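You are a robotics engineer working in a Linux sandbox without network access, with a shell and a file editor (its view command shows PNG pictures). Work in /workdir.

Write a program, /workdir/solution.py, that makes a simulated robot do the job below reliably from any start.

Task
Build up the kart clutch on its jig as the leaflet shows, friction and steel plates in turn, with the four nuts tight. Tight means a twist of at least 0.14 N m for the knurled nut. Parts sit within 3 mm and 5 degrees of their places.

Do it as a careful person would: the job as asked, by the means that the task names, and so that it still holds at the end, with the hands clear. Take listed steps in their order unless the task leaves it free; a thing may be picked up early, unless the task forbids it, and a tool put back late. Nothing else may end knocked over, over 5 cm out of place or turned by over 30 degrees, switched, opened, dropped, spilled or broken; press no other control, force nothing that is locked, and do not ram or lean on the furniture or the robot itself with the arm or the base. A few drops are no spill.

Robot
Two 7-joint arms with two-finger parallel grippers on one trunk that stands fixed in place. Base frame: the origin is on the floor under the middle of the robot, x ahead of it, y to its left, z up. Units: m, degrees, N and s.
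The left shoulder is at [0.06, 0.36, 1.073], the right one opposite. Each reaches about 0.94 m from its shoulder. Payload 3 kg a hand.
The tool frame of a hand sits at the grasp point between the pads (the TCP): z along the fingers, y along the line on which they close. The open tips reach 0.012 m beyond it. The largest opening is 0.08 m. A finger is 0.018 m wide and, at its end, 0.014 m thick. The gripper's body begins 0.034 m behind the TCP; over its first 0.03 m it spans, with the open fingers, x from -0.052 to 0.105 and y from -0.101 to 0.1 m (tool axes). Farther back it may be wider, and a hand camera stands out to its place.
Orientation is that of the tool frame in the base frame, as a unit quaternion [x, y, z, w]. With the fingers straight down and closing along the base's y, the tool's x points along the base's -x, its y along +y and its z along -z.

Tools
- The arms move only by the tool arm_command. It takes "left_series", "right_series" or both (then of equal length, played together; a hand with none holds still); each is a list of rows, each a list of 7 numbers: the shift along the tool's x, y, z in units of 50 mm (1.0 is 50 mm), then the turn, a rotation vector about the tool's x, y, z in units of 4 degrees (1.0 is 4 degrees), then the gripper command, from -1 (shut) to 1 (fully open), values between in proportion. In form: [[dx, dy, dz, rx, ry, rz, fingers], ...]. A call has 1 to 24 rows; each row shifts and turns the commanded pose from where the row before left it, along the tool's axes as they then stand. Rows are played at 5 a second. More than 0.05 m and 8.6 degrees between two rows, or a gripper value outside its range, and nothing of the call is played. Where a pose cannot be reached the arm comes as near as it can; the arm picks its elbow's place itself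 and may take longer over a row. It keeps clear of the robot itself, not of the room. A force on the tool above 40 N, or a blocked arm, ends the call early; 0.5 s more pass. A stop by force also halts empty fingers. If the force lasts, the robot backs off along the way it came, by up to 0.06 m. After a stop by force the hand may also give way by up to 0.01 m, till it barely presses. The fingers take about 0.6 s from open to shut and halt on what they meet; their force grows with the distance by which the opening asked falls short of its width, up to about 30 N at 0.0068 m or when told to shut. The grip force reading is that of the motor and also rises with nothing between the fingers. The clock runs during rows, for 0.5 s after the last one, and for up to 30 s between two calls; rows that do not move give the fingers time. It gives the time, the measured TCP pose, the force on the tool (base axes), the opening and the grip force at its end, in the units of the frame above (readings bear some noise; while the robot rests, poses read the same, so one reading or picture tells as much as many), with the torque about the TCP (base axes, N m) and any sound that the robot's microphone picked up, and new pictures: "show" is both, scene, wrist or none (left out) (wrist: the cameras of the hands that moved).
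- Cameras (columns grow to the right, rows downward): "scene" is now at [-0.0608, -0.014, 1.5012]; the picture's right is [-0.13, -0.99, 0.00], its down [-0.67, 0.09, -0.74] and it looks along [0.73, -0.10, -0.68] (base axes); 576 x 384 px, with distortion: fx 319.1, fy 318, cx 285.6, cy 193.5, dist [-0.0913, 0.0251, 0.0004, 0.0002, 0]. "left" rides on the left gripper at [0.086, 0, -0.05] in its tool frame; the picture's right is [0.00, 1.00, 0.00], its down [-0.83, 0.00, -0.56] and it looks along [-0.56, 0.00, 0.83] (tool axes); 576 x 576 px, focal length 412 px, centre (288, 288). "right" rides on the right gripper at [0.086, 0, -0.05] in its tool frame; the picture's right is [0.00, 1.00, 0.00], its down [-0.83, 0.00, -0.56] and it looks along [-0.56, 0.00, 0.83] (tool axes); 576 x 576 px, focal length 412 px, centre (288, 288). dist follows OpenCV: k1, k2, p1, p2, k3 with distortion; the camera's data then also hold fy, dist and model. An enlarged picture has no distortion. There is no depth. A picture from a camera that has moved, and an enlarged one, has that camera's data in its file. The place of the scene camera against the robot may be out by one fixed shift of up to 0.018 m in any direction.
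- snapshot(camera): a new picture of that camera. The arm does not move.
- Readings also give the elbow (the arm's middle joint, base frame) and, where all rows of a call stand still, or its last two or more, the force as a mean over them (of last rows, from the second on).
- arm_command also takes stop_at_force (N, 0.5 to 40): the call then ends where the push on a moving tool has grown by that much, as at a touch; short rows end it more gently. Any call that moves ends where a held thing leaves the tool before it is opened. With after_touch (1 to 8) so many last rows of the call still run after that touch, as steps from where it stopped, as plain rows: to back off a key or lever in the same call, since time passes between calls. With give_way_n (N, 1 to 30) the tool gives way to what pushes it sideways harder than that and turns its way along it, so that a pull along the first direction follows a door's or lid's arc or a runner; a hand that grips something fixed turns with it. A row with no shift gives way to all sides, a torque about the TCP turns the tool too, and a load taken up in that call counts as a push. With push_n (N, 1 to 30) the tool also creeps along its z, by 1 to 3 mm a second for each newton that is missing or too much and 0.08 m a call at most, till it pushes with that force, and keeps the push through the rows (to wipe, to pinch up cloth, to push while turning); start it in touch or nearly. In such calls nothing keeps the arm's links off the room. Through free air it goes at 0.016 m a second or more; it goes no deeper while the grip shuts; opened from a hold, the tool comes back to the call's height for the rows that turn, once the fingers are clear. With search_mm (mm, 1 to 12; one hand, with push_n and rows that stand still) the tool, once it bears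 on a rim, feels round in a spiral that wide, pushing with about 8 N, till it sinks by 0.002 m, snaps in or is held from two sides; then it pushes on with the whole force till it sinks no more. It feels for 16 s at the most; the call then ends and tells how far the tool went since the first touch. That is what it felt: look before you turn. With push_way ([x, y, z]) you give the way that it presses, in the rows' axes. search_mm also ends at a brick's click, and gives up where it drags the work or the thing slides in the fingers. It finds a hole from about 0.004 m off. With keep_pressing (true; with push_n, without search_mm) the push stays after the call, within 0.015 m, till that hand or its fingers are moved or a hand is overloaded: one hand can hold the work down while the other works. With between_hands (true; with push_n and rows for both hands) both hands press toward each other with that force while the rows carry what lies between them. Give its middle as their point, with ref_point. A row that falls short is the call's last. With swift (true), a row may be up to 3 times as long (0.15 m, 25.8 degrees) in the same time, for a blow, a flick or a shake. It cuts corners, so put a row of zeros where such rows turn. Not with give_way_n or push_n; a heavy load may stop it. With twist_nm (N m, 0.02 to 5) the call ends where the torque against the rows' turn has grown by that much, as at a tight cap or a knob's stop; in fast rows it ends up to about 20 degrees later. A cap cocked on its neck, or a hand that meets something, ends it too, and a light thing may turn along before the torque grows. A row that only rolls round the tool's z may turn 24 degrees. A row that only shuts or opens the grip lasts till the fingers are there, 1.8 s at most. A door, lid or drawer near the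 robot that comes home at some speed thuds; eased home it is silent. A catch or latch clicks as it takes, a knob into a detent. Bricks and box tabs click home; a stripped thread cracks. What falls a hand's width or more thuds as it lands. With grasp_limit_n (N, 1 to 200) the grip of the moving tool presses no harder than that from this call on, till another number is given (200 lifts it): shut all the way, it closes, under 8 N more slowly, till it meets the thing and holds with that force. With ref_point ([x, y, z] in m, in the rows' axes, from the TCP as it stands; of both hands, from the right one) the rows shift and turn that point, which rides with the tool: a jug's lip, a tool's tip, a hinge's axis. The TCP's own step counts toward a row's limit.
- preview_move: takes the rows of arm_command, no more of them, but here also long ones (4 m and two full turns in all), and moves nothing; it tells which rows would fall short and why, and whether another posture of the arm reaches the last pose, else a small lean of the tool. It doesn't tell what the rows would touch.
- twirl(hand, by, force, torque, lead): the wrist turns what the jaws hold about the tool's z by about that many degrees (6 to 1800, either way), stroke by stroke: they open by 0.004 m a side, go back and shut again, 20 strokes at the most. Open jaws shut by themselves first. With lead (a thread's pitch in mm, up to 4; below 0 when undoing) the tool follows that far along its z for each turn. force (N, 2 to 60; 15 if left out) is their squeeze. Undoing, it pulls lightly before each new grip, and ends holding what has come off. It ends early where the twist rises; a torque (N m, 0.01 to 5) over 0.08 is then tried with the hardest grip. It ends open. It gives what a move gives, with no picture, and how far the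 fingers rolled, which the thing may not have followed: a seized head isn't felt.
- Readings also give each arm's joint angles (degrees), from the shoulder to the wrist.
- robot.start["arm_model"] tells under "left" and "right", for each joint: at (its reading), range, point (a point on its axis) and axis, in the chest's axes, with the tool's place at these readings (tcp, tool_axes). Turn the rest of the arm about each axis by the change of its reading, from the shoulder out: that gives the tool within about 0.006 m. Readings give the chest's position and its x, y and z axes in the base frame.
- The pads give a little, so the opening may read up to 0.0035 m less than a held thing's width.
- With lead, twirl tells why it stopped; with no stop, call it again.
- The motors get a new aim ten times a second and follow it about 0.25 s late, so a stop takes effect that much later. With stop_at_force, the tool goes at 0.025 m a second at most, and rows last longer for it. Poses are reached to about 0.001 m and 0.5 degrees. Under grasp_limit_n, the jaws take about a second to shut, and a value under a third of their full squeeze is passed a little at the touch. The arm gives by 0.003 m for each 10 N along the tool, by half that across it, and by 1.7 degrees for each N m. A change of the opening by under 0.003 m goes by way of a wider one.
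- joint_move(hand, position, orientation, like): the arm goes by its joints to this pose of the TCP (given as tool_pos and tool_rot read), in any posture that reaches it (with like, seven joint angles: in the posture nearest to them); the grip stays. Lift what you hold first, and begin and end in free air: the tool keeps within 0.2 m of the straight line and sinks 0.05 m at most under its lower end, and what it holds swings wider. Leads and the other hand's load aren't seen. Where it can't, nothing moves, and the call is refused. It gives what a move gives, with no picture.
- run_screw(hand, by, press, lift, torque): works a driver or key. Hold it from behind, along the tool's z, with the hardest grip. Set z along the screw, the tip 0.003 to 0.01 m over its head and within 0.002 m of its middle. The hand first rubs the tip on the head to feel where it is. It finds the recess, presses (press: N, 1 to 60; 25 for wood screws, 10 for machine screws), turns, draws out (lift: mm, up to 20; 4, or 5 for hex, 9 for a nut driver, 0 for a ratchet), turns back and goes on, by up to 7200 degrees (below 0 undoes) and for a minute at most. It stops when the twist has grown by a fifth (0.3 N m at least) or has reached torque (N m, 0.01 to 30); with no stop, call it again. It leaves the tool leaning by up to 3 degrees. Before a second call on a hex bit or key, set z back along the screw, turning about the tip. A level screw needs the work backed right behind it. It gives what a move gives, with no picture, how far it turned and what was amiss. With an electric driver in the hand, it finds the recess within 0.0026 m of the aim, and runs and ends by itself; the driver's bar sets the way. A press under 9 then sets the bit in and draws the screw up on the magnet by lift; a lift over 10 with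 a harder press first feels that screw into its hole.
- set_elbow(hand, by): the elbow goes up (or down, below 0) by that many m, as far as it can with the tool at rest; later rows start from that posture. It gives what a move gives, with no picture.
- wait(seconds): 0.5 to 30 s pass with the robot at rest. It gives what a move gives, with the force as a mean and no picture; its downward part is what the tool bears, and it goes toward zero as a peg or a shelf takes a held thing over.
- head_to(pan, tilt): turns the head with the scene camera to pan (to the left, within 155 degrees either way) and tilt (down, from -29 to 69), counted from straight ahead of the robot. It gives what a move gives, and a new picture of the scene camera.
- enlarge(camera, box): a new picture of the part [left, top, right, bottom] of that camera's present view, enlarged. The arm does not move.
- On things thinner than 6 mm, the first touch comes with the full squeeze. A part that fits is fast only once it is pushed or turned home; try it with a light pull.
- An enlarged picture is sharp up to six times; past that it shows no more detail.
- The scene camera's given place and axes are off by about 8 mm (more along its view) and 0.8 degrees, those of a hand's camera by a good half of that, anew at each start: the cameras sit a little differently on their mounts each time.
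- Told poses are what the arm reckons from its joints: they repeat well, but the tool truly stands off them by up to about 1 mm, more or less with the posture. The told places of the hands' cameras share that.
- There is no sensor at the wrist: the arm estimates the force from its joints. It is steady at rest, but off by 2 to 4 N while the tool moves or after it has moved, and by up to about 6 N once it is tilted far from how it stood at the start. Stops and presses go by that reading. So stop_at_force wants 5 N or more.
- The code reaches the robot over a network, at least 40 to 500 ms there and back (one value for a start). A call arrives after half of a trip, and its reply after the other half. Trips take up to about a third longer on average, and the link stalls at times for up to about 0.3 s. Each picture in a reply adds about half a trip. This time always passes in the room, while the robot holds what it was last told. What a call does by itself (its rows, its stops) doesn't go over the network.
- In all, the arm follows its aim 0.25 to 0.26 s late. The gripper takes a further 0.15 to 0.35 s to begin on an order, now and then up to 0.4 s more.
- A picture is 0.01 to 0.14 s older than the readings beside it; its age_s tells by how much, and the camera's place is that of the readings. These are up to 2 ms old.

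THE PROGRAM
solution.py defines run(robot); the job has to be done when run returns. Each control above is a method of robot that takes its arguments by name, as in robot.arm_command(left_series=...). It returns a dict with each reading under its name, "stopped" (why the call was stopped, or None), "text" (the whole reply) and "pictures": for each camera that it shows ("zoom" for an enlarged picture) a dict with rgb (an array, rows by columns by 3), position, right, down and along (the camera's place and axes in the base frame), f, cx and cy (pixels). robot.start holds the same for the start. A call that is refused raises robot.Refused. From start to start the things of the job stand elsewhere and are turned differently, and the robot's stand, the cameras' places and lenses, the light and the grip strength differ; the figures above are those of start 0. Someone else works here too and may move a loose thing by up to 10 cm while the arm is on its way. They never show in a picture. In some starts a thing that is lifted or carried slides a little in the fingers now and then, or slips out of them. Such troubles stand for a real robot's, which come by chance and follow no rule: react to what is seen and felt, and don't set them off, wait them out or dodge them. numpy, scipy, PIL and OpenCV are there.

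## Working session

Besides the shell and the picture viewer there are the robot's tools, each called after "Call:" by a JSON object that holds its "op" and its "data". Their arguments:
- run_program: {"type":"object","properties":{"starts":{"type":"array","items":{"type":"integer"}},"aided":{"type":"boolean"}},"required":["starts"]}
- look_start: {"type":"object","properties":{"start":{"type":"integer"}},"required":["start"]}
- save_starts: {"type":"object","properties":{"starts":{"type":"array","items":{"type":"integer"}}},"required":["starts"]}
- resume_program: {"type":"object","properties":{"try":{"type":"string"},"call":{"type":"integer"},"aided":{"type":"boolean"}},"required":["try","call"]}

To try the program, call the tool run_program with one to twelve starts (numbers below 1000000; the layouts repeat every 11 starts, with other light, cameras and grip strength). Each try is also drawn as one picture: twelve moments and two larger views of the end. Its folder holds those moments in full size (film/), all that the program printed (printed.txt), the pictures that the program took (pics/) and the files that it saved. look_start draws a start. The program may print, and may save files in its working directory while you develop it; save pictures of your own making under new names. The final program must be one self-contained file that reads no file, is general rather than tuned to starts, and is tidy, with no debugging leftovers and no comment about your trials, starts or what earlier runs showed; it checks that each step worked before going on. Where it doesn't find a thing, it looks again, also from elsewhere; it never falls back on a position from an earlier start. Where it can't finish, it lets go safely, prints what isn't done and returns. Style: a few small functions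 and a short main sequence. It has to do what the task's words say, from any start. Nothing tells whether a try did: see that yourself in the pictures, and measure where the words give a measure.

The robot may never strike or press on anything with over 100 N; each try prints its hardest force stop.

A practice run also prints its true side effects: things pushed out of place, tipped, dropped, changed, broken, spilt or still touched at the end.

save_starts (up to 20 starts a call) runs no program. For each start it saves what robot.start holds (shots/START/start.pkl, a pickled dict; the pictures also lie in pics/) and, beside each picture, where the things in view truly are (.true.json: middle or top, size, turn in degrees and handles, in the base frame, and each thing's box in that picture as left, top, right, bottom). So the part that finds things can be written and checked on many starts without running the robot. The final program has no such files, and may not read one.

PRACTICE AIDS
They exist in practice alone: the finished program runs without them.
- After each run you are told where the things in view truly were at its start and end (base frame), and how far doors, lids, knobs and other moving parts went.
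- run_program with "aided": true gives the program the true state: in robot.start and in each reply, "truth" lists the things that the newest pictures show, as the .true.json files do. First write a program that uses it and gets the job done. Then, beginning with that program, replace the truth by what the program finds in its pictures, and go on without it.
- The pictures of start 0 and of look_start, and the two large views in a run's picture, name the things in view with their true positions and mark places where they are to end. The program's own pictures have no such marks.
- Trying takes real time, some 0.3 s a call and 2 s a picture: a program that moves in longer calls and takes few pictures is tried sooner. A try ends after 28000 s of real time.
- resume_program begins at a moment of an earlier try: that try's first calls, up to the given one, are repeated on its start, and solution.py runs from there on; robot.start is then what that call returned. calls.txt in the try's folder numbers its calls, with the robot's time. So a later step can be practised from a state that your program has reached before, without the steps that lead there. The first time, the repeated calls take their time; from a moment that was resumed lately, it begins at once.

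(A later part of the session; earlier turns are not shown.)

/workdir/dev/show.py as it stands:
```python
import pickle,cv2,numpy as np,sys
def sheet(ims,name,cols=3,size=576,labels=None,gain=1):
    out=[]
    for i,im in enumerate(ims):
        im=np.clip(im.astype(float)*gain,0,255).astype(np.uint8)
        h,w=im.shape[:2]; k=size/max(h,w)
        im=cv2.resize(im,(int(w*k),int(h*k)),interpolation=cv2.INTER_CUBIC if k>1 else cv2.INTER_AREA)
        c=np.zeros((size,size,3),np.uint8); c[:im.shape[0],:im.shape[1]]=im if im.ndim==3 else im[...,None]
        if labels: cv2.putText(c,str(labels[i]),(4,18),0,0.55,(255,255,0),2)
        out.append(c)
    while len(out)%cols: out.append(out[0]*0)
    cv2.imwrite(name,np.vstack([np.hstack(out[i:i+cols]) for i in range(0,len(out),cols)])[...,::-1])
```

```bash
cd /workdir && cat src/g_nuts.py src/h_main.py; cat dev/brief.py dev/mk2.py dev/t_steps.py
```

```text
# ---------------------------------------------------------------- the nuts

PITCH = 1.0           # of the studs' thread
THREAD = 6.0          # how far a nut runs down it
NUT_GAP = 25.5        # an opening that frees a nut and still passes its neighbours
TIGHT = 0.14          # N m
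OVERTURN = 170.0      # how far the hand turns on once the nut resists that much


def stroke_range(arm, axis, lean):
    """The yaws between which the hand can turn a nut without leaving its reach; None if there are none."""
    def reaches(yaw):
        return arm.reaches(level(axis, yaw) @ GRIPS[NUT].tool(lean))

    ahead = arm.azimuth(axis)
    ends = [list(itertools.takewhile(reaches, ahead + np.arange(0, limit, 2 * np.sign(limit)))) for limit in (-98, 194)]
    return (ends[0][-1], ends[1][-1]) if ends[0] else None


def nut_lean(arm, axis):
    """The least lean that gives the hand a good stroke on this stud."""
    for lean in (0, 10, 12, 15, 18):
        stroke = stroke_range(arm, axis, lean)
        if stroke and stroke[1] - stroke[0] > 105:
            return lean
    raise Missing("a stud is out of reach")


def screw_down(plan, axis, seat):
    """Turns a nut that sits on its stud at `axis`, stroke by stroke, until it resists and the pads slide round it."""
    arm = plan.arm
    low, high = stroke_range(arm, np.r_[axis[:2], seat], plan.lean)
    per_row, turned, resisted = (18 if plan.lean else 24), 0.0, 0.0

    def tool(yaw, turned):
        return level((*axis[:2], max(axis[2] - turned / 360 * PITCH, seat)), yaw) @ plan.grip.tool(plan.lean)

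    def yaw_now():
        return arm.wrist_turn(arm.pose) + arm.azimuth(axis) - 47 * arm.sign

    def arc(start, end, step):
        """Poses round the stud; going forward, they follow the nut down."""
        yaws = np.linspace(start, end, int(np.ceil(abs(end - start) / step)) + 1)
        return [tool(yaw, turned + max(start - yaw, 0)) for yaw in yaws]

    def resists():
        arm.set_gap(0)
        if abs(arm.gap - plan.grip.width) > 2.5:
            raise Setback("a nut has left its stud")
        stops = [arm.play(arc(yaw_now(), yaw_now() - 15, 5), twist_nm=TIGHT) for _ in range(3)]
        note("test", round(turned), stops, arm.gap)
        return sum(stops) >= 2

    while resisted < OVERTURN:
        if turned > 360 * (THREAD / PITCH + 5):
            raise Setback("a nut does not get tight")
        tight = turned > 360 * THREAD / PITCH + 90 and (resisted or resists())
        start = yaw_now()
        poses = arc(start, min(low, start - 5), per_row)
        arm.play([poses[0], *poses, poses[-1]], [0] * len(poses) + [NUT_GAP], swift=True)
        turned += start - yaw_now()
        resisted += (start - yaw_now()) * bool(tight)
        note("stroke", round(turned), arm.pose[:3, 3] - tool(yaw_now(), turned)[:3, 3], arm.force, arm.gap)
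        if resisted < OVERTURN:
            arm.play([arm.pose] + arc(yaw_now(), high, 22)[1:], swift=True)

# ---------------------------------------------------------------- the job

ATTEMPTS = 8


@dataclass
class Step:
    """A part and its place on the jig. Heights are those of its underside over the bench."""
    shape: Shape
    seat: float
    entry: float           # where it has to be in line
    release: float = 0.0   # where the hand stops lowering it, if that is not its seat
    slack: float = 4.5     # from how much higher it still finds its way by itself
    guide: Shape = None    # what it goes over, if that shows beside the held part
    at: tuple = (0, 0)


STEPS = [Step(SLEEVE, 22, 54, slack=20, guide=SHAFT), Step(BASKET, 22, 54), Step(WASHER, 40, 54, slack=12, guide=SHAFT),
         Step(HUB, 43, 54),
         *(Step(shape, seat, 69, 63.5) for shape, seat in zip([FRICTION, STEEL] * 3, (46.9, 50.2, 52.5, 55.7, 58.1))),
         Step(PUSHER, 52.8, 61), Step(BEARING, 65, 73), Step(PRESSURE, 61.4, 88),
         *(Step(SPRING, 66.4, 88, guide=STUD, at=POSTS[k]) for k in (0, 3, 1, 2)),
         *(Step(NUT, 93.8, 103, 93.8 + THREAD, 1.3, STUD, POSTS[k]) for k in (0, 2, 3, 1))]


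def seat_of(bench, step):
    """Where the part belongs: friction plates go by the basket, all that comes after the hub by the hub."""
    guide = BASKET if step.shape is FRICTION else HUB
    base = next((thing.pose for thing in bench.built if thing.shape is guide), bench.jig.pose)
    yaw = yaw_of(bench.jig.pose) + wrap(yaw_of(base) - yaw_of(bench.jig.pose), guide.period)
    return level((*base[:2, 3], bench.z), yaw) @ level((*step.at, step.seat))


def goal_of(bench, step):
    """The pose at which the part is let go, and the leans that the hand may have there."""
    end = raised(seat_of(bench, step), step.release and step.release - step.seat)
    if step.shape is NUT:
        return end, [nut_lean(bench.right, end[:3, 3])]
    return end, LEANS[1:4] if step.shape in (FRICTION, STEEL) else LEANS


def crowded(bench, thing):
    """Whether the hand could not get at a small part well once the clutch stands beside it."""
    if thing.shape is SLEEVE or thing.shape.radius > 20 or apart(thing.pose, bench.jig.pose) > 130:
        return False
    clutch = [Thing(step.shape, seat_of(bench, step)) for step in STEPS if step.shape in (BASKET, HUB)]
    takes = [best_of(alike(thing.shape, thing.pose), bench, bench.right, thing, GRIPS[thing.shape], lean, clutch)
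             for lean in LEANS[:4]]
    return not any(take and take[0] > 8 for take in takes)


def stand_back(bench, trouble):
    print(f"Looking again, as {trouble}.")
    note("SETBACK", trouble)
    back_off(bench.right)
    bench.park(bench.right)


def clear_jig(bench):
    """Moves away the parts that stand too close to the jig."""
    for _ in range(ATTEMPTS):
        thing = next((thing for thing in bench.loose if crowded(bench, thing)), None)
        if thing is None:
            return
        try:
            rearrange(bench, thing, *goal_of(bench, next(step for step in STEPS if step.shape is thing.shape)))
        except Setback as trouble:
            stand_back(bench, trouble)
            bench.survey(thing.shape)


def find_on_clutch(bench, step):
    """The part of this step if it shows at or over its seat, else None. Follows up how basket and hub have turned."""
    shape, seat = step.shape, seat_of(bench, step)
    whole = bench.right.look(carry(bench.jig.pose, (0, 0, max(step.seat, 45))), 140)
    view = whole.behind([bench.jig, *bench.built])
    turned = [spun(raised(seat, 18), angle) for angle in ((0, -4, 4) if shape.period else (0,))]
    starts = seat, search([view], shape, turned, lattice((0.8, 0.8, 20), 0.4), 0.4).pose
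    fits = [refine([view], shape, start, (0.5, 0.5, 2, 1.5, 1.5, 3 * bool(shape.period)), raised(seat, start[2, 3] - seat[2, 3]))
            for start in starts]
    found = max(fits, key=lambda fit: fit.score + 0.08 * (fit is fits[0]))
    note("seat", desc(found), found.pose[:3, 3] - seat[:3, 3], [round(float(t.score), 2) for t in fits], shows_colour(view, found), truth(bench.right, shape))
    keep(view, [found])
    if found.score < 0.42 or not shows_colour(view, found):
        return None
    for thing in bench.built:
        if thing.shape in (BASKET, HUB):
            view = whole.behind(other for other in bench.built + [found] if other is not thing)
            again = refine([view], thing.shape, thing.pose, (0.4, 0.4, 0.05, 0.1, 0.1, 2), start=1.5)
            note("  again", desc(again), again.pose[:3, 3] - thing.pose[:3, 3])
            thing.pose = again.pose if again.score > 0.3 else thing.pose
    return found


def is_seated(bench, step, found):
    return found is not None and abs(found.pose[2, 3] - bench.z - step.seat) < 2.2 and tilt_of(found.pose) < 3


def look_again(bench, step):
    """Looks for the part of this step on the clutch, from two sides."""
    for yaw in (0, 45):
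        bench.right.asked_gap = 80
        bench.travel(bench.right, tool_pose(carry(bench.jig.pose, (-15, 0, max(step.seat, 60) + 60)), yaw), settle=2)
        found = find_on_clutch(bench, step)
        if found:
            return found
    return None


def choose_plan(bench, step):
    """A plan for a part of this step, which is first stood up or brought nearer if need be."""
    end, leans = goal_of(bench, step)
    for _ in range(4):
        things = bench.find(step.shape)
        upright = [thing for thing in things if tilt_of(thing.pose) <= 65]
        plan = make_plan(bench, [bench.right], upright, end, [GRIPS[step.shape]], leans)
        if plan:
            return plan
        rearrange(bench, things[0], end, leans)
    raise Setback(f"the {step.shape.name} is out of reach")


def fit(bench, step):
    """Fetches one part and builds it in."""
    plan, is_nut = choose_plan(bench, step), step.shape is NUT
    if is_nut and apart(plan.start, plan.end) < 2 and plan.start[2, 3] < plan.end[2, 3] + step.slack:
        held = pick(bench, plan)
    else:
        held = transfer(bench, plan, bench.z + step.entry - plan.end[2, 3], step.slack, step.guide)
    if is_nut:
        screw_down(plan, (plan.arm.pose @ held)[:3, 3], bench.z + step.seat)
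    let_go(plan, NUT_GAP if is_nut else None)


def build_in(bench, step):
    """Fits a part and checks it. After a setback it looks where the part has got to and goes on from there."""
    for _ in range(ATTEMPTS):
        finished = step.shape is not NUT
        try:
            fit(bench, step)
            finished, found = True, find_on_clutch(bench, step)
            if not is_seated(bench, step, found):
                raise Setback(f"the {step.shape.name} does not show in its seat")
        except Setback as trouble:
            stand_back(bench, trouble)
            found = look_again(bench, step)
        if finished and is_seated(bench, step, found):
            return bench.built.append(found)
        bench.survey(step.shape, strays=[found] if found else [])
    raise Setback(f"the {step.shape.name} could not be built in")


def run(robot):
    robot = Counted(robot)
    bench = Bench(robot)
    try:
        bench.park(bench.left)
        bench.measure_jig()
        bench.calibrate_left()
        bench.survey()
        bench.note_stands()
        clear_jig(bench)
        checkpoint(bench, "0")
        for step in STEPS:
            build_in(bench, step)
            checkpoint(bench, str(len(bench.built)))
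        print("The clutch is built up and its four nuts are tight.")
    except (Setback, Missing, robot.Refused) as trouble:
        print(f"Stopped, as {trouble}. Not done:", ", ".join(step.shape.name for step in STEPS[len(bench.built):]))
    bench.park(bench.right)

import sys,re,glob
for f in sorted(glob.glob(f'/workdir/runs/{sys.argv[1]}*/log.txt')):
    full=len(sys.argv)>2
    print('==',f.split('/')[-2]); out=[]; odd=False
    def flush():
        if out and (full or odd): print(' '.join(out))
    for l in open(f):
        m=re.match(r'\[(\d+) (\d+)s w\d+\] (.*)',l); t=m.group(3) if m else l.strip()
        v=re.findall(r'\[([^\]]*)\]',t); q=re.search(r' q (\S+)',t); tl=re.search(r'tilt (\S+)',t)
        if t.startswith('PICK'):
            flush(); odd=False; out=[m.group(1),re.sub(r'knurled |clutch | merit.*|ight|eft| lean','',t[5:])]
        elif t.startswith('hover'):
            d=[float(x) for x in v[1].split()]; out.append('h'+q.group(1)); 
            if float(q.group(1))<0.5 or max(map(abs,d))>3: odd=True; out.append(str(d))
        elif t.startswith('shut'): out.append('gap'+t.split()[1])
        elif t.startswith('in hand'):
            out.append('i'+q.group(1)+' dz'+v[1].split()[2]+' t'+tl.group(1)); odd|=float(q.group(1))<0.45 or abs(float(v[1].split()[2]))>1.8 or float(tl.group(1))>2.5
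        elif t.startswith('lowered') or t.startswith('searched'):
            out.append(t[:3].upper()+'('+','.join(v[0].split())+') F'+v[1].split()[2]); odd|=float(v[0].split()[2])>1.9
        elif t.startswith('seat'):
            out.append('s'+q.group(1)+' dz'+v[1].split()[2]+' t'+tl.group(1)); odd|=float(q.group(1))<0.48 or abs(float(v[1].split()[2]))>1.4 or float(tl.group(1))>2 or 'False' in t
        elif t.startswith('aim'): out.append('A'+t.split()[2]+'('+','.join(v[0].split())+')'); odd|=float(t.split()[2])<0.4
        elif t.startswith('examined'): out.append('\n    X '+re.sub(r' +',' ',t[9:])); odd=True
        elif t.startswith('SETBACK'): out.append('<<'+t[8:70]+'>>'); odd=True
        elif t.startswith('line'): out.append('lu')
        elif t.startswith('test'): out.append('{'+t.split()[1]+''.join(x.strip()[0] for x in v[0].split(','))+'}'); odd|=v[0].count('True')<2
        elif t.startswith(('stroke','CK','  again','calib','jig')): pass
        elif t.startswith('survey'):
            out.append('S'+t.split()[1]); odd|=t.split()[1]!='20'
        elif t.startswith('TEXT'): out.append('TEXT:'+t[-45:]); odd=True
        elif t.startswith('The clutch is'): flush(); out=[]; print('DONE')
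        else: out.append('<<'+t[:110]+'>>'); odd=True
    flush()
    print('  ',open(f[:-7]+'printed.txt').read().strip().split('\n')[-1][:160] if glob.glob(f[:-7]+'printed.txt') else '')
# usage: mk2.py tail.py run:ck[:call[:param]] ...   builds solution.py with several checkpoints, chosen by the clock
import sys,glob,base64,pickle,py_compile,os
src=''.join(open(f).read() for f in sorted(glob.glob('/workdir/src/*.py'))+['/workdir/dev/head.py',sys.argv[1]])
states=[]
for a in sys.argv[2:]:
    run,ck,*rest=a.split(':'); raw=open(f'/workdir/runs/{run}/ck_{ck}.pkl','rb').read()
    call=int(rest[0]) if rest and rest[0] else pickle.loads(raw)['calls']
    clock=[float(l.split()[1]) for l in open(f'/workdir/runs/{run}/calls.txt') if l.split()[0]==str(call)][0]
    states.append((clock,call,rest[1] if len(rest)>1 else '',base64.b64encode(raw).decode())); print(run,'call',call,'clock',clock)
src+=f'\nSTATES={states!r}\n'+'''
def resume(robot):
    global STATE
    clock,call,param,STATE=min(STATES,key=lambda s:abs(s[0]-robot.start['clock']))
    robot=Counted(robot); b,_=restore(robot,Bench); CALLS[0]=call; TRUTH[0]=robot.start.get('truth')
    return b,param
'''
open('/workdir/solution.py','w').write(src); py_compile.compile('/workdir/solution.py',doraise=True)

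def run(robot):
    bench,param=resume(robot)
    try:
        for step in STEPS[len(bench.built):int(param)]:
            build_in(bench, step)
            checkpoint(bench, str(len(bench.built)))
        print('steps done')
    except (Setback, Missing) as trouble:
        print('Stopped',trouble)
```

```bash
cd /workdir && for s in 12 13 14 16 17 18 19 20; do echo "== $s"; grep -E "DROP|CK|SETBACK" runs/027_start$s/log.txt | tail -n 8 | cut -c1-150; tail -n 1 runs/027_start$s/printed.txt | cut -c1-150; done
```

```text
== 12
[419 900s w1436] SETBACK it was dropped for a test
[446 959s w1556] SETBACK the release bearing is out of reach
[471 1034s w1674] SETBACK the release bearing is out of reach
[485 1078s w1742] SETBACK the release bearing is out of reach
[507 1155s w1870] SETBACK the release bearing is out of reach
[523 1216s w1964] SETBACK the release bearing is out of reach
[538 1273s w2049] SETBACK the release bearing is out of reach
[556 1333s w2131] SETBACK the release bearing is out of reach
Stopped, as the release bearing could not be built in. Not done: release bearing, pressure plate, clutch spring, clutch spring, clutch spring, clutch 
== 13
[127 262s w539] SETBACK it was dropped for a test
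[149 329s w700] SETBACK the thrust washer is out of reach
[171 418s w864] SETBACK the thrust washer is out of reach
[191 505s w1008] SETBACK the thrust washer is out of reach
[204 546s w1104] SETBACK the thrust washer is out of reach
[229 652s w1258] SETBACK the thrust washer is out of reach
[255 749s w1412] SETBACK the thrust washer is out of reach
[288 858s w1593] SETBACK the thrust washer is out of reach
Stopped, as the thrust washer could not be built in. Not done: thrust washer, clutch hub, friction plate, steel plate, friction plate, steel plate, fr
== 14
[870 2114s w4157] PICK knurled nut right lean 50 merit 23.97 yaws -74 0 tilt 90.0
[873 2123s w4166] SETBACK the knurled nut is not where it was
[937 2304s w4447] PICK knurled nut right lean 50 merit 19.97 yaws -82 0 tilt 90.0
[940 2313s w4457] SETBACK the knurled nut is not where it was
[992 2463s w4663] PICK knurled nut right lean 50 merit 23.16 yaws -177 0 tilt 90.0
[995 2473s w4671] SETBACK the knurled nut is not where it was
[1056 2643s w4883] SETBACK the knurled nut is out of reach
[1112 2811s w5135] SETBACK the knurled nut is out of reach
Stopped, as the knurled nut could not be built in. Not done: knurled nut
== 16
[435 881s w1377] PICK pusher right lean 4 merit 20.1 yaws 72 0 tilt 6.15
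[438 887s w1383] SETBACK the pusher is not where it was
[480 972s w1530] SETBACK the pusher is out of reach
[516 1066s w1651] PICK pusher right lean 4 merit 19.64 yaws 12 0 tilt 5.5
[527 1080s w1663] SETBACK the fingers missed the pusher
[569 1165s w1800] SETBACK the pusher is out of reach
[605 1260s w1941] PICK pusher right lean 4 merit 20.48 yaws 27 0 tilt 8.27
[608 1265s w1947] SETBACK the pusher is not where it was
Stopped, as the pusher could not be built in. Not done: pusher, release bearing, pressure plate, clutch spring, clutch spring, clutch spring, clutch s
== 17
[754 1524s w2321] PICK clutch spring right lean 0 merit 23.67 yaws -24 46 tilt 21.7
[757 1530s w2329] SETBACK the clutch spring is not where it was
[777 1570s w2394] PICK clutch spring right lean 0 merit 23.43 yaws 102 46 tilt 25.16
[780 1577s w2404] SETBACK the clutch spring is not where it was
[796 1611s w2457] PICK clutch spring right lean 0 merit 23.47 yaws -49 46 tilt 26.41
[799 1617s w2464] SETBACK the clutch spring is not where it was
[815 1649s w2514] PICK clutch spring right lean 10 merit 21.78 yaws -49 46 tilt 28.24
[818 1656s w2522] SETBACK the clutch spring is not where it was
Stopped, as the clutch spring could not be built in. Not done: clutch spring, knurled nut, knurled nut, knurled nut, knurled nut
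== 18
[466 993s w1615] PICK pusher right lean 4 merit 20.5 yaws 35 -1 tilt 8.13
[469 999s w1620] SETBACK the pusher is not where it was
[491 1047s w1688] PICK pusher right lean 4 merit 20.29 yaws 59 -1 tilt 7.15
[494 1052s w1693] SETBACK the pusher is not where it was
[514 1097s w1754] PICK pusher right lean 4 merit 20.63 yaws 19 -1 tilt 16.22
[517 1102s w1759] SETBACK the pusher is not where it was
[537 1150s w1851] PICK pusher right lean 4 merit 20.55 yaws 28 -1 tilt 5.5
[540 1155s w1857] SETBACK the pusher is not where it was
Stopped, as the pusher could not be built in. Not done: pusher, release bearing, pressure plate, clutch spring, clutch spring, clutch spring, clutch s
== 19
[446 1044s w1672] PICK steel plate right lean 4 merit 17.79 yaws 0 0 tilt 0.0
[500 1144s w1793] SETBACK the steel plate did not go into its place
[528 1224s w1928] PICK steel plate right lean 4 merit 17.8 yaws 0 0 tilt 0.0
[584 1327s w2060] SETBACK the steel plate did not go into its place
[608 1395s w2141] PICK steel plate right lean 4 merit 17.8 yaws 0 0 tilt 0.0
[662 1496s w2270] SETBACK the steel plate did not go into its place
[686 1562s w2377] PICK steel plate right lean 4 merit 17.8 yaws -1 0 tilt 0.0
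[742 1667s w2554] SETBACK the steel plate did not go into its place
Stopped, as the steel plate could not be built in. Not done: steel plate, friction plate, steel plate, friction plate, pusher, release bearing, pressu
== 20
[552 1196s w1994] DROP knurled nut 0.28 [612.42 -89.97 835.6 ]
[554 1199s w1996] SETBACK it was dropped for a test
[570 1233s w2034] PICK knurled nut right lean 0 merit 24.51 yaws 22 -1 tilt 0.0
[616 1356s w2413] CK 18
[616 1356s w2413] PICK knurled nut right lean 10 merit 22.07 yaws 31 43 tilt 0.0
[672 1498s w2906] CK 19
[672 1498s w2906] PICK knurled nut right lean 0 merit 23.33 yaws -15 43 tilt 0.0
[710 1605s w3336] CK 20
The clutch is built up and its four nuts are tight.
```

```bash
cd /workdir && for s in 12 13 14 16 17 18 19; do echo "== $s"; grep -E "DROP|CK " runs/027_start$s/log.txt | grep -v PICK | tail -n 3 | cut -c1-150;  done; sed -n '417,421p' runs/027_start12/calls.txt | cut -c1-200
```

```text
== 12
[523 1216s w1964] SETBACK the release bearing is out of reach
[538 1273s w2049] SETBACK the release bearing is out of reach
[556 1333s w2131] SETBACK the release bearing is out of reach
== 13
[229 652s w1258] SETBACK the thrust washer is out of reach
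[255 749s w1412] SETBACK the thrust washer is out of reach
[288 858s w1593] SETBACK the thrust washer is out of reach
== 14
[995 2473s w4671] SETBACK the knurled nut is not where it was
[1056 2643s w4883] SETBACK the knurled nut is out of reach
[1112 2811s w5135] SETBACK the knurled nut is out of reach
== 16
[527 1080s w1663] SETBACK the fingers missed the pusher
[569 1165s w1800] SETBACK the pusher is out of reach
[608 1265s w1947] SETBACK the pusher is not where it was
== 17
[780 1577s w2404] SETBACK the clutch spring is not where it was
[799 1617s w2464] SETBACK the clutch spring is not where it was
[818 1656s w2522] SETBACK the clutch spring is not where it was
== 18
[494 1052s w1693] SETBACK the pusher is not where it was
[517 1102s w1759] SETBACK the pusher is not where it was
[540 1155s w1857] SETBACK the pusher is not where it was
== 19
[584 1327s w2060] SETBACK the steel plate did not go into its place
[662 1496s w2270] SETBACK the steel plate did not go into its place
[742 1667s w2554] SETBACK the steel plate did not go into its place
417 897.8 s arm_command
418 899.0 s arm_command
419 900.5 s arm_command
420 901.6 s arm_command
421 903.0 s arm_command
```

```bash
cd /workdir && for s in 12 13 14 16 17 18 19; do echo "== $s"; grep -E "\] (DROP|CK) " runs/027_start$s/log.txt | tail -n 3 | cut -c1-150;  done
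```

```text
== 12
[367 808s w1317] DROP pusher 0.46 [ 729.23 -136.76  851.86]
[408 882s w1414] CK 10
[417 898s w1433] DROP release bearing 0.98 [ 835.82 -170.93  819.53]
== 13
[101 223s w491] CK 1
[117 246s w520] CK 2
[125 259s w537] DROP thrust washer 0.8 [ 821.01 -177.38  818.8 ]
== 14
[499 1056s w1686] DROP knurled nut 0.92 [ 815.93 -190.24  850.8 ]
[645 1472s w2649] CK 18
[703 1616s w3386] CK 19
== 16
[265 538s w884] DROP friction plate 0.88 [677.72  73.31 814.1 ]
[308 626s w1014] CK 9
[317 639s w1030] DROP pusher 0.43 [ 730.55 -126.16  852.04]
== 17
[624 1279s w2002] CK 13
[639 1302s w2030] CK 14
[658 1329s w2063] CK 15
== 18
[325 691s w1168] DROP friction plate 0.88 [656.37  50.27 815.6 ]
[366 776s w1291] CK 9
[375 789s w1306] DROP pusher 0.35 [ 737.12 -144.76  853.6 ]
== 19
[152 369s w723] CK 4
[167 400s w762] CK 5
[176 423s w786] DROP steel plate 0.77 [ 826.21 -183.44  854.3 ]
```

```bash
cd /workdir && python3 dev/mk2.py dev/t_steps.py 027_start13:2:127:3 027_start19:5:178:6 027_start16:9:319:10 027_start18:9:377:10 027_start12:10:419:11 027_start17:15:658:16 027_start14:19:703:20
```

```text
027_start13 call 127 clock 261.7
027_start19 call 178 clock 427.1
027_start16 call 319 clock 641.9
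027_start18 call 377 clock 792.2
027_start12 call 419 clock 900.5
027_start17 call 658 clock 1329.2
027_start14 call 703 clock 1616.4
```

Call:
{"op": "resume_program", "data": {"try": "027_start13", "call": 127, "aided": true}}

```text
start 13: the program ran to its end; ended at 526 s after 75 calls; force stops 0; side effects: none; picture: runs/028_start13/film.png
truly, at the start (base frame, m): bronze sleeve middle [0.731, -0.071, 0.749], turned -73.0 degrees; clutch basket middle [0.852, -0.343, 0.763], turned -108.0 degrees; thrust washer middle [0.72, -0.24, 0.75], turned -90.0 degrees; clutch hub middle [0.913, -0.535, 0.77], turned -54.0 degrees; friction plate middle [0.652, 0.036, 0.754], turned -96.0 degrees; steel plate middle [0.661, -0.356, 0.753], turned -83.0 degrees; friction plate middle [0.669, 0.196, 0.754], turned -96.0 degrees; steel plate middle [0.68, -0.515, 0.753], turned -83.0 degrees; friction plate middle [0.839, 0.177, 0.754], turned -83.0 degrees; pusher middle [0.713, -0.123, 0.758], turned -90.0 degrees; release bearing middle [0.709, -0.176, 0.744], turned -81.0 degrees; pressure plate middle [0.859, 0.018, 0.76], turned -83.0 degrees; clutch spring middle [0.672, -0.08, 0.754], turned -95.0 degrees; clutch spring middle [0.746, -0.015, 0.754], turned -94.0 degrees; clutch spring middle [0.657, -0.187, 0.754], turned -82.0 degrees; clutch spring middle [0.749, -0.173, 0.754], turned -80.0 degrees
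truly, at the end (base frame, m): clutch basket middle [0.835, -0.17, 0.785], turned -91.0 degrees; thrust washer middle [0.835, -0.17, 0.781], turned 79.0 degrees; friction plate middle [0.652, 0.036, 0.754], turned -96.0 degrees; steel plate middle [0.661, -0.356, 0.753], turned -83.0 degrees; friction plate middle [0.669, 0.196, 0.754], turned -96.0 degrees; steel plate middle [0.68, -0.515, 0.753], turned -83.0 degrees; friction plate middle [0.839, 0.177, 0.754], turned -83.0 degrees; release bearing middle [0.709, -0.176, 0.744], turned -81.0 degrees; pressure plate middle [0.859, 0.018, 0.76], turned -83.0 degrees; clutch spring middle [0.672, -0.08, 0.754], turned -95.0 degrees; clutch spring middle [0.746, -0.015, 0.754], turned -94.0 degrees; clutch spring middle [0.657, -0.187, 0.754], turned -82.0 degrees; clutch spring middle [0.675, -0.151, 0.754], turned -80.0 degrees; knurled nut middle [0.634, -0.094, 0.745], turned -89.0 degrees; knurled nut middle [0.596, -0.156, 0.745], turned -86.0 degrees; knurled nut middle [0.618, -0.212, 0.745], turned -96.0 degrees
Looking again, as the thrust washer is not where it was.
Looking again, as the thrust washer is out of reach.
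Looking again, as the thrust washer is out of reach.
steps done
```

Call:
{"op": "resume_program", "data": {"try": "027_start19", "call": 178, "aided": true}}

```text
start 19: the program ran to its end; ended at 540 s after 40 calls; force stops 0; side effects: none; picture: runs/029_start19/film.png
truly, at the start (base frame, m): bronze sleeve middle [0.722, -0.087, 0.749], turned -82.0 degrees; clutch basket middle [0.835, -0.337, 0.763], turned -108.0 degrees; thrust washer middle [0.718, -0.25, 0.75], turned -95.0 degrees; clutch hub middle [0.832, -0.507, 0.77], turned -64.0 degrees; friction plate middle [0.665, 0.014, 0.754], turned -87.0 degrees; steel plate middle [0.677, -0.424, 0.753], turned -90.0 degrees; friction plate middle [0.657, 0.174, 0.754], turned -87.0 degrees; steel plate middle [0.676, -0.584, 0.753], turned -90.0 degrees; friction plate middle [0.828, 0.167, 0.754], turned -92.0 degrees; pusher middle [0.735, -0.135, 0.758], turned -85.0 degrees; release bearing middle [0.709, -0.183, 0.744], turned -87.0 degrees; pressure plate middle [0.822, 0.007, 0.76], turned -92.0 degrees; clutch spring middle [0.672, -0.107, 0.754], turned -93.0 degrees; clutch spring middle [0.661, -0.15, 0.754], turned -90.0 degrees; clutch spring middle [0.671, -0.208, 0.754], turned -94.0 degrees; clutch spring middle [0.7, -0.308, 0.754], turned -104.0 degrees
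truly, at the end (base frame, m): bronze sleeve middle [0.835, -0.17, 0.771], turned -142.0 degrees; clutch basket middle [0.836, -0.17, 0.785], turned -89.0 degrees; clutch hub middle [0.835, -0.17, 0.813], turned 0.0 degrees; friction plate middle [0.836, -0.17, 0.789], turned -89.0 degrees; steel plate middle [0.835, -0.171, 0.791], turned -90.0 degrees; friction plate middle [0.657, 0.174, 0.754], turned -87.0 degrees; steel plate middle [0.676, -0.584, 0.753], turned -90.0 degrees; friction plate middle [0.828, 0.167, 0.754], turned -92.0 degrees; pusher middle [0.735, -0.135, 0.758], turned -85.0 degrees; release bearing middle [0.709, -0.183, 0.744], turned -87.0 degrees; pressure plate middle [0.822, 0.007, 0.76], turned -92.0 degrees; clutch spring middle [0.672, -0.107, 0.754], turned -93.0 degrees; clutch spring middle [0.661, -0.15, 0.754], turned -90.0 degrees; clutch spring middle [0.671, -0.208, 0.754], turned -94.0 degrees; clutch spring middle [0.7, -0.308, 0.754], turned -104.0 degrees; knurled nut middle [0.601, -0.097, 0.745], turned -75.0 degrees
Looking again, as the steel plate is not where it was.
steps done
```

Call:
{"op": "resume_program", "data": {"try": "027_start16", "call": 319, "aided": true}}

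```text
start 16: the program ran to its end; ended at 729 s after 44 calls; force stops 0; side effects: none; picture: runs/030_start16/film.png
truly, at the start (base frame, m): bronze sleeve middle [0.708, -0.049, 0.749], turned -74.0 degrees; clutch basket middle [0.856, -0.36, 0.763], turned -64.0 degrees; thrust washer middle [0.727, -0.249, 0.75], turned -98.0 degrees; clutch hub middle [0.817, -0.551, 0.77], turned -112.0 degrees; friction plate middle [0.677, 0.073, 0.754], turned -92.0 degrees; steel plate middle [0.639, -0.39, 0.753], turned -90.0 degrees; friction plate middle [0.683, 0.233, 0.754], turned -92.0 degrees; steel plate middle [0.639, -0.55, 0.753], turned -90.0 degrees; friction plate middle [0.833, 0.134, 0.754], turned -80.0 degrees; pusher middle [0.716, -0.12, 0.758], turned -76.0 degrees; release bearing middle [0.739, -0.185, 0.744], turned -94.0 degrees; pressure plate middle [0.862, -0.023, 0.76], turned -80.0 degrees; clutch spring middle [0.652, -0.032, 0.754], turned -96.0 degrees; clutch spring middle [0.662, -0.12, 0.754], turned -91.0 degrees; clutch spring middle [0.752, -0.074, 0.754], turned -88.0 degrees; clutch spring middle [0.725, -0.372, 0.754], turned -116.0 degrees
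truly, at the end (base frame, m): clutch basket middle [0.835, -0.17, 0.785], turned -44.0 degrees; clutch hub middle [0.835, -0.171, 0.813], turned -90.0 degrees; friction plate middle [0.835, -0.17, 0.789], turned -90.0 degrees; steel plate middle [0.835, -0.171, 0.791], turned -90.0 degrees; friction plate middle [0.835, -0.17, 0.794], turned -89.0 degrees; steel plate middle [0.835, -0.17, 0.797], turned -90.0 degrees; friction plate middle [0.835, -0.17, 0.8], turned -90.0 degrees; pusher middle [0.836, -0.17, 0.803], turned 179.0 degrees; release bearing middle [0.635, -0.19, 0.744], turned -94.0 degrees; pressure plate middle [0.862, -0.023, 0.76], turned -80.0 degrees; clutch spring middle [0.652, -0.032, 0.754], turned -96.0 degrees; clutch spring middle [0.708, -0.056, 0.754], turned -99.0 degrees; clutch spring middle [0.725, -0.372, 0.754], turned -116.0 degrees; knurled nut middle [0.596, -0.024, 0.745], turned -104.0 degrees; knurled nut middle [0.68, -0.186, 0.745], turned -63.0 degrees; knurled nut middle [0.652, -0.083, 0.745], turned -97.0 degrees
Looking again, as the pusher is not where it was.
steps done
```

```bash
cd /workdir; for r in 028 029 030; do cut -c1-220 runs/${r}_*/log.txt | grep -v "  again"; echo; done
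```

```text
[127 0s w245] PICK thrust washer right lean 4 merit 18.67 yaws 15 15 tilt 0.0  34.5
[130 265s w250] hover thrust washer [ 717.11 -235.06  748.9 ] yaw 0.0 tilt 0.0 q 0.29 [-3.09  5.47 -0.  ] T[816, -178, 776, 798] y-90.0 t26
[130 265s w250] SETBACK the thrust washer is not where it was
[136 275s w260] seat thrust washer [ 834.49 -169.6   780.04] yaw 0.0 tilt 0.1 q 0.16 [-0.01  0.1   0.14] [0.16, 0.22] True T[816, -178, 776, 798] y-90.0 t26
[138 278s w264] seat thrust washer [ 834.51 -169.63  780.04] yaw 0.0 tilt 0.2 q 0.17 [0.   0.06 0.14] [0.17, 0.23] True T[816, -178, 776, 798] y-90.0 t26
[148 324s w344] examined thrust washer [ 975.96 -352.86  763.29] yaw -0.3 tilt 54.6 q 0.61 [-3.75 21.89 13.76] T[816, -178, 776, 798] y-90.0 t26 2 1
[148 324s w344] survey 20 [(' plate', 661, -356, 0.74), (' plate', 680, -515, 0.72), (' plate', 653, 36, 0.71), (' plate', 860, 18, 0.67), (' plate', 669, 195, 0.67), ('ch hub', 913, -535, 0.61), ('ed nut', 602, -252, 0.
[148 324s w362] SETBACK the thrust washer is out of reach
[153 354s w386] seat thrust washer [ 834.55 -169.7   780.33] yaw 0.0 tilt 0.2 q 0.19 [ 0.05 -0.01  0.43] [0.19, 0.22] True T[816, -178, 776, 798] y-90.0 t26
[155 357s w390] seat thrust washer [ 834.65 -169.83  780.11] yaw 0.0 tilt 0.1 q 0.16 [ 0.14 -0.13  0.21] [0.16, 0.22] True T[816, -178, 776, 798] y-90.0 t26
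[165 403s w468] examined thrust washer [ 975.23 -354.07  763.55] yaw -0.5 tilt 54.4 q 0.59 [-3.53 18.25 14.02] T[816, -178, 776, 798] y-90.0 t26 2 2
[165 403s w468] survey 20 [(' plate', 661, -356, 0.74), (' plate', 680, -515, 0.72), (' plate', 653, 36, 0.71), (' plate', 860, 18, 0.67), (' plate', 669, 195, 0.67), ('ch hub', 913, -535, 0.61), ('ed nut', 602, -252, 0.
[165 403s w486] SETBACK the thrust washer is out of reach
[170 434s w509] seat thrust washer [ 834.51 -169.75  779.94] yaw 0.0 tilt 0.1 q 0.18 [ 0.   -0.06  0.04] [0.18, 0.22] True T[816, -178, 776, 798] y-90.0 t26
[172 437s w513] seat thrust washer [ 834.56 -169.78  779.97] yaw 0.0 tilt 0.2 q 0.16 [ 0.05 -0.09  0.07] [0.16, 0.22] True T[816, -178, 776, 798] y-90.0 t26
[182 481s w587] examined thrust washer [964.84 339.54 750.4 ] none T[816, -178, 776, 798] y-90.0 t26 2 0
[186 498s w608] examined thrust washer [ 815.17 -178.02  786.73] yaw -0.2 tilt 15.6 q 0.71 [-19.74  -8.39   4.75] T[816, -178, 776, 798] y-90.0 t26 2 1
[186 498s w608] survey 20 [(' plate', 661, -356, 0.74), (' plate', 680, -515, 0.72), (' plate', 653, 36, 0.71), (' plate', 860, 18, 0.67), (' plate', 669, 195, 0.67), ('ch hub', 913, -535, 0.61), ('ed nut', 602, -252, 0.
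[186 498s w608] PICK thrust washer right lean 4 merit 11.03 yaws -157 15 tilt 15.62  34.5
[188 504s w615] hover thrust washer [ 815.23 -178.64  786.73] yaw -0.2 tilt 15.6 q 0.43 [ 0.06 -0.62  0.  ] T[816, -178, 776, 798] y-90.0 t26
[191 510s w622] shut 34.7 23.0 [-0.16 -0.37 -0.19] [ 1.3  0.8 -0.2]
[196 518s w635] in hand thrust washer [ 834.12 -169.16  818.49] yaw 14.8 tilt 9.3 q 0.66 [-0.23  0.64 -0.93] [-0.97  9.08  0.05] T[834, -170, 815, 825] y80.0 t10
[196 518s w635] aim shaft 0.49 [0.16 0.13 0.05]
[198 522s w641] lowered [ 0.03 -0.26  1.04] [2.4 0.6 2.2]
[202 526s w647] seat thrust washer [ 834.56 -169.37  780.15] yaw 0.0 tilt 0.1 q 0.69 [0.06 0.32 0.25] [0.69, 0.69] True T[835, -170, 780, 783] y79.0 t0
[202 526s w647] CK 3

[178 0s w411] PICK steel plate right lean 4 merit 17.91 yaws 0 0 tilt 0.0  52
[181 432s w417] hover steel plate [ 668.26 -421.08  752.7 ] yaw -0.3 tilt 0.0 q 0.19 [-8.11  3.36 -0.  ] T[676, -584, 752, 754] y-90.0 t0
[181 432s w417] SETBACK the steel plate is not where it was
[188 446s w433] seat steel plate [ 834.35 -169.7   790.28] yaw 0.0 tilt 0.5 q 0.46 [-0.42 -0.05 -0.62] [0.46, 0.47] False T[834, -215, 788, 826] y-91.0 t19
[192 452s w439] seat steel plate [ 834.39 -170.23  790.02] yaw -2.1 tilt 0.7 q 0.46 [-0.38 -0.58 -0.88] [0.35, 0.46] False T[834, -215, 788, 826] y-91.0 t19
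[203 496s w517] examined steel plate [ 833.75 -214.41  807.12] yaw -0.6 tilt 18.7 q 0.64 [ -0.92 -44.6    3.44] T[834, -215, 788, 826] y-91.0 t19 2 1
[203 496s w517] survey 20 [(' plate', 656, 173, 0.75), (' plate', 676, -584, 0.67), ('ed nut', 601, -97, 0.82), ('ed nut', 595, -238, 0.8), ('ed nut', 617, -144, 0.8), (' plate', 823, 7, 0.64), ('ed nut', 634, -186, 0.72
[203 496s w517] PICK steel plate right lean 4 merit 13.48 yaws -1 0 tilt 18.73  52
[205 513s w532] hover steel plate [ 833.61 -214.35  807.12] yaw -0.6 tilt 18.7 q 0.63 [-0.13  0.05 -0.  ] T[834, -215, 788, 826] y-91.0 t19
[208 525s w550] shut 50.8 0.1 [-0.62 -0.05 -0.06] [ 0.2  1.6 -1.4]
[212 529s w561] in hand steel plate [ 834.67 -168.4   853.13] yaw 0.1 tilt 0.4 q 0.61 [ 0.59  0.44 -0.31] [ 0.29  0.21 -0.05] T[835, -169, 852, 855] y-90.0 t1
[214 534s w568] lowered [-0.14 -0.29 -0.56] [ 0.4  1.4 -0.4]
[218 539s w574] seat steel plate [ 834.46 -169.84  790.79] yaw 0.0 tilt 0.9 q 0.59 [-0.31 -0.19 -0.11] [0.59, 0.66] True T[835, -171, 790, 792] y-90.0 t0
[218 539s w575] CK 6

[319 0s w630] PICK pusher right lean 4 merit 20.57 yaws 15 0 tilt 0.0  8.6
[322 646s w634] hover pusher [ 723.55 -117.36  747.84] yaw 0.0 tilt 0.0 q 0.24 [ 8.    3.02 -0.  ] T[731, -119, 751, 781] y-76.0 t51
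[322 646s w634] SETBACK the pusher is not where it was
[329 658s w647] seat pusher [ 835.57 -170.1   789.91] yaw -0.2 tilt 1.4 q 0.26 [-0.06  0.6  -2.59] [0.11, 0.26] True T[731, -119, 751, 781] y-76.0 t51
[333 663s w654] seat pusher [ 835.58 -170.65  792.11] yaw -0.2 tilt 0.0 q 0.12 [-0.06  0.05 -0.39] [0.12, 0.12] True T[731, -119, 751, 781] y-76.0 t51
[344 693s w700] examined clutch spring [708.81 -56.1  739.38] yaw -0.0 tilt 0.0 q 0.75 [-0.1   0.37 -0.32] T[708, -56, 740, 768] y-99.0 t0 2 1
[348 699s w712] examined pusher [ 733.98 -126.49  759.67] yaw -2.3 tilt 51.1 q 0.65 [-5.96 -0.79  8.25] T[731, -119, 751, 781] y-76.0 t51 2 2
[348 699s w712] survey 20 [(' plate', 862, -24, 0.65), ('ed nut', 596, -24, 0.74), ('ed nut', 652, -83, 0.66), ('spring', 653, -32, 0.66), ('ed nut', 667, -243, 0.65), ('spring', 726, -372, 0.65), ('ed nut', 680, -187, 0
[348 699s w713] PICK pusher right lean 10 merit 14.71 yaws 110 0 tilt 51.14  8.6
[351 709s w720] hover pusher [ 734.16 -126.57  759.67] yaw -2.3 tilt 51.1 q 0.63 [ 0.19 -0.08 -0.  ] T[731, -119, 751, 781] y-76.0 t51
[354 714s w726] shut 8.3 38.0 [ 0.26 -0.    0.49] [0.1 0.4 3.3]
[357 720s w734] in hand pusher [ 835.25 -171.31  852.68] yaw -0.3 tilt 0.7 q 0.61 [ 0.01  0.04 -0.22] [ 0.53 -0.27  0.  ] T[835, -171, 853, 873] y180.0 t3
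[359 725s w742] lowered [-0.06 -0.01  0.35] [-1.2 -0.8  3.1]
[363 729s w749] seat pusher [ 835.77 -170.34  792.52] yaw -0.2 tilt 0.4 q 0.64 [0.14 0.36 0.02] [0.64, 0.64] True T[836, -170, 793, 813] y179.0 t0
[363 729s w749] CK 10
```

```bash
cd /workdir && ls runs/028_start13/ | head -50; cat dev/ks.py; python3 dev/ks.py 028_start13 148 148
```

```text
calls.txt
ck_3.pkl
film
film.png
k0130_001.jpg
k0130_001.pkl
k0136_002.jpg
k0136_002.pkl
k0138_003.jpg
k0138_003.pkl
k0148_004.jpg
k0148_004.pkl
k0148_005.jpg
k0148_005.pkl
k0153_006.jpg
k0153_006.pkl
k0155_007.jpg
k0155_007.pkl
k0165_008.jpg
k0165_008.pkl
k0165_009.jpg
k0165_009.pkl
k0170_010.jpg
k0170_010.pkl
k0172_011.jpg
k0172_011.pkl
k0182_012.jpg
k0182_012.pkl
k0182_013.jpg
k0182_013.pkl
k0186_014.jpg
k0186_014.pkl
k0186_015.jpg
k0186_015.pkl
k0188_016.jpg
k0188_016.pkl
k0196_017.jpg
k0196_017.pkl
k0202_018.jpg
k0202_018.pkl
log.txt
pics
printed.txt
s0144_77.pkl
s0161_75.pkl
s0178_75.pkl
s0182_18.pkl
solution.py
import sys,glob,cv2
sys.path.insert(0,'/workdir/dev')
from show import sheet
run=sys.argv[1]; lo=int(sys.argv[2]) if len(sys.argv)>2 else 0; hi=int(sys.argv[3]) if len(sys.argv)>3 else 99999
size=int(sys.argv[4]) if len(sys.argv)>4 else 480
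fs=[f for f in sorted(glob.glob(f'/workdir/runs/{run}*/k*.jpg')) if lo<=int(f.split('/')[-1][1:5])<=hi]
print(len(fs))
sheet([cv2.imread(f)[...,::-1] for f in fs],'/workdir/tmp/a.png',min(len(fs),1920//size),size,[f.split('/')[-1] for f in fs])
2
```

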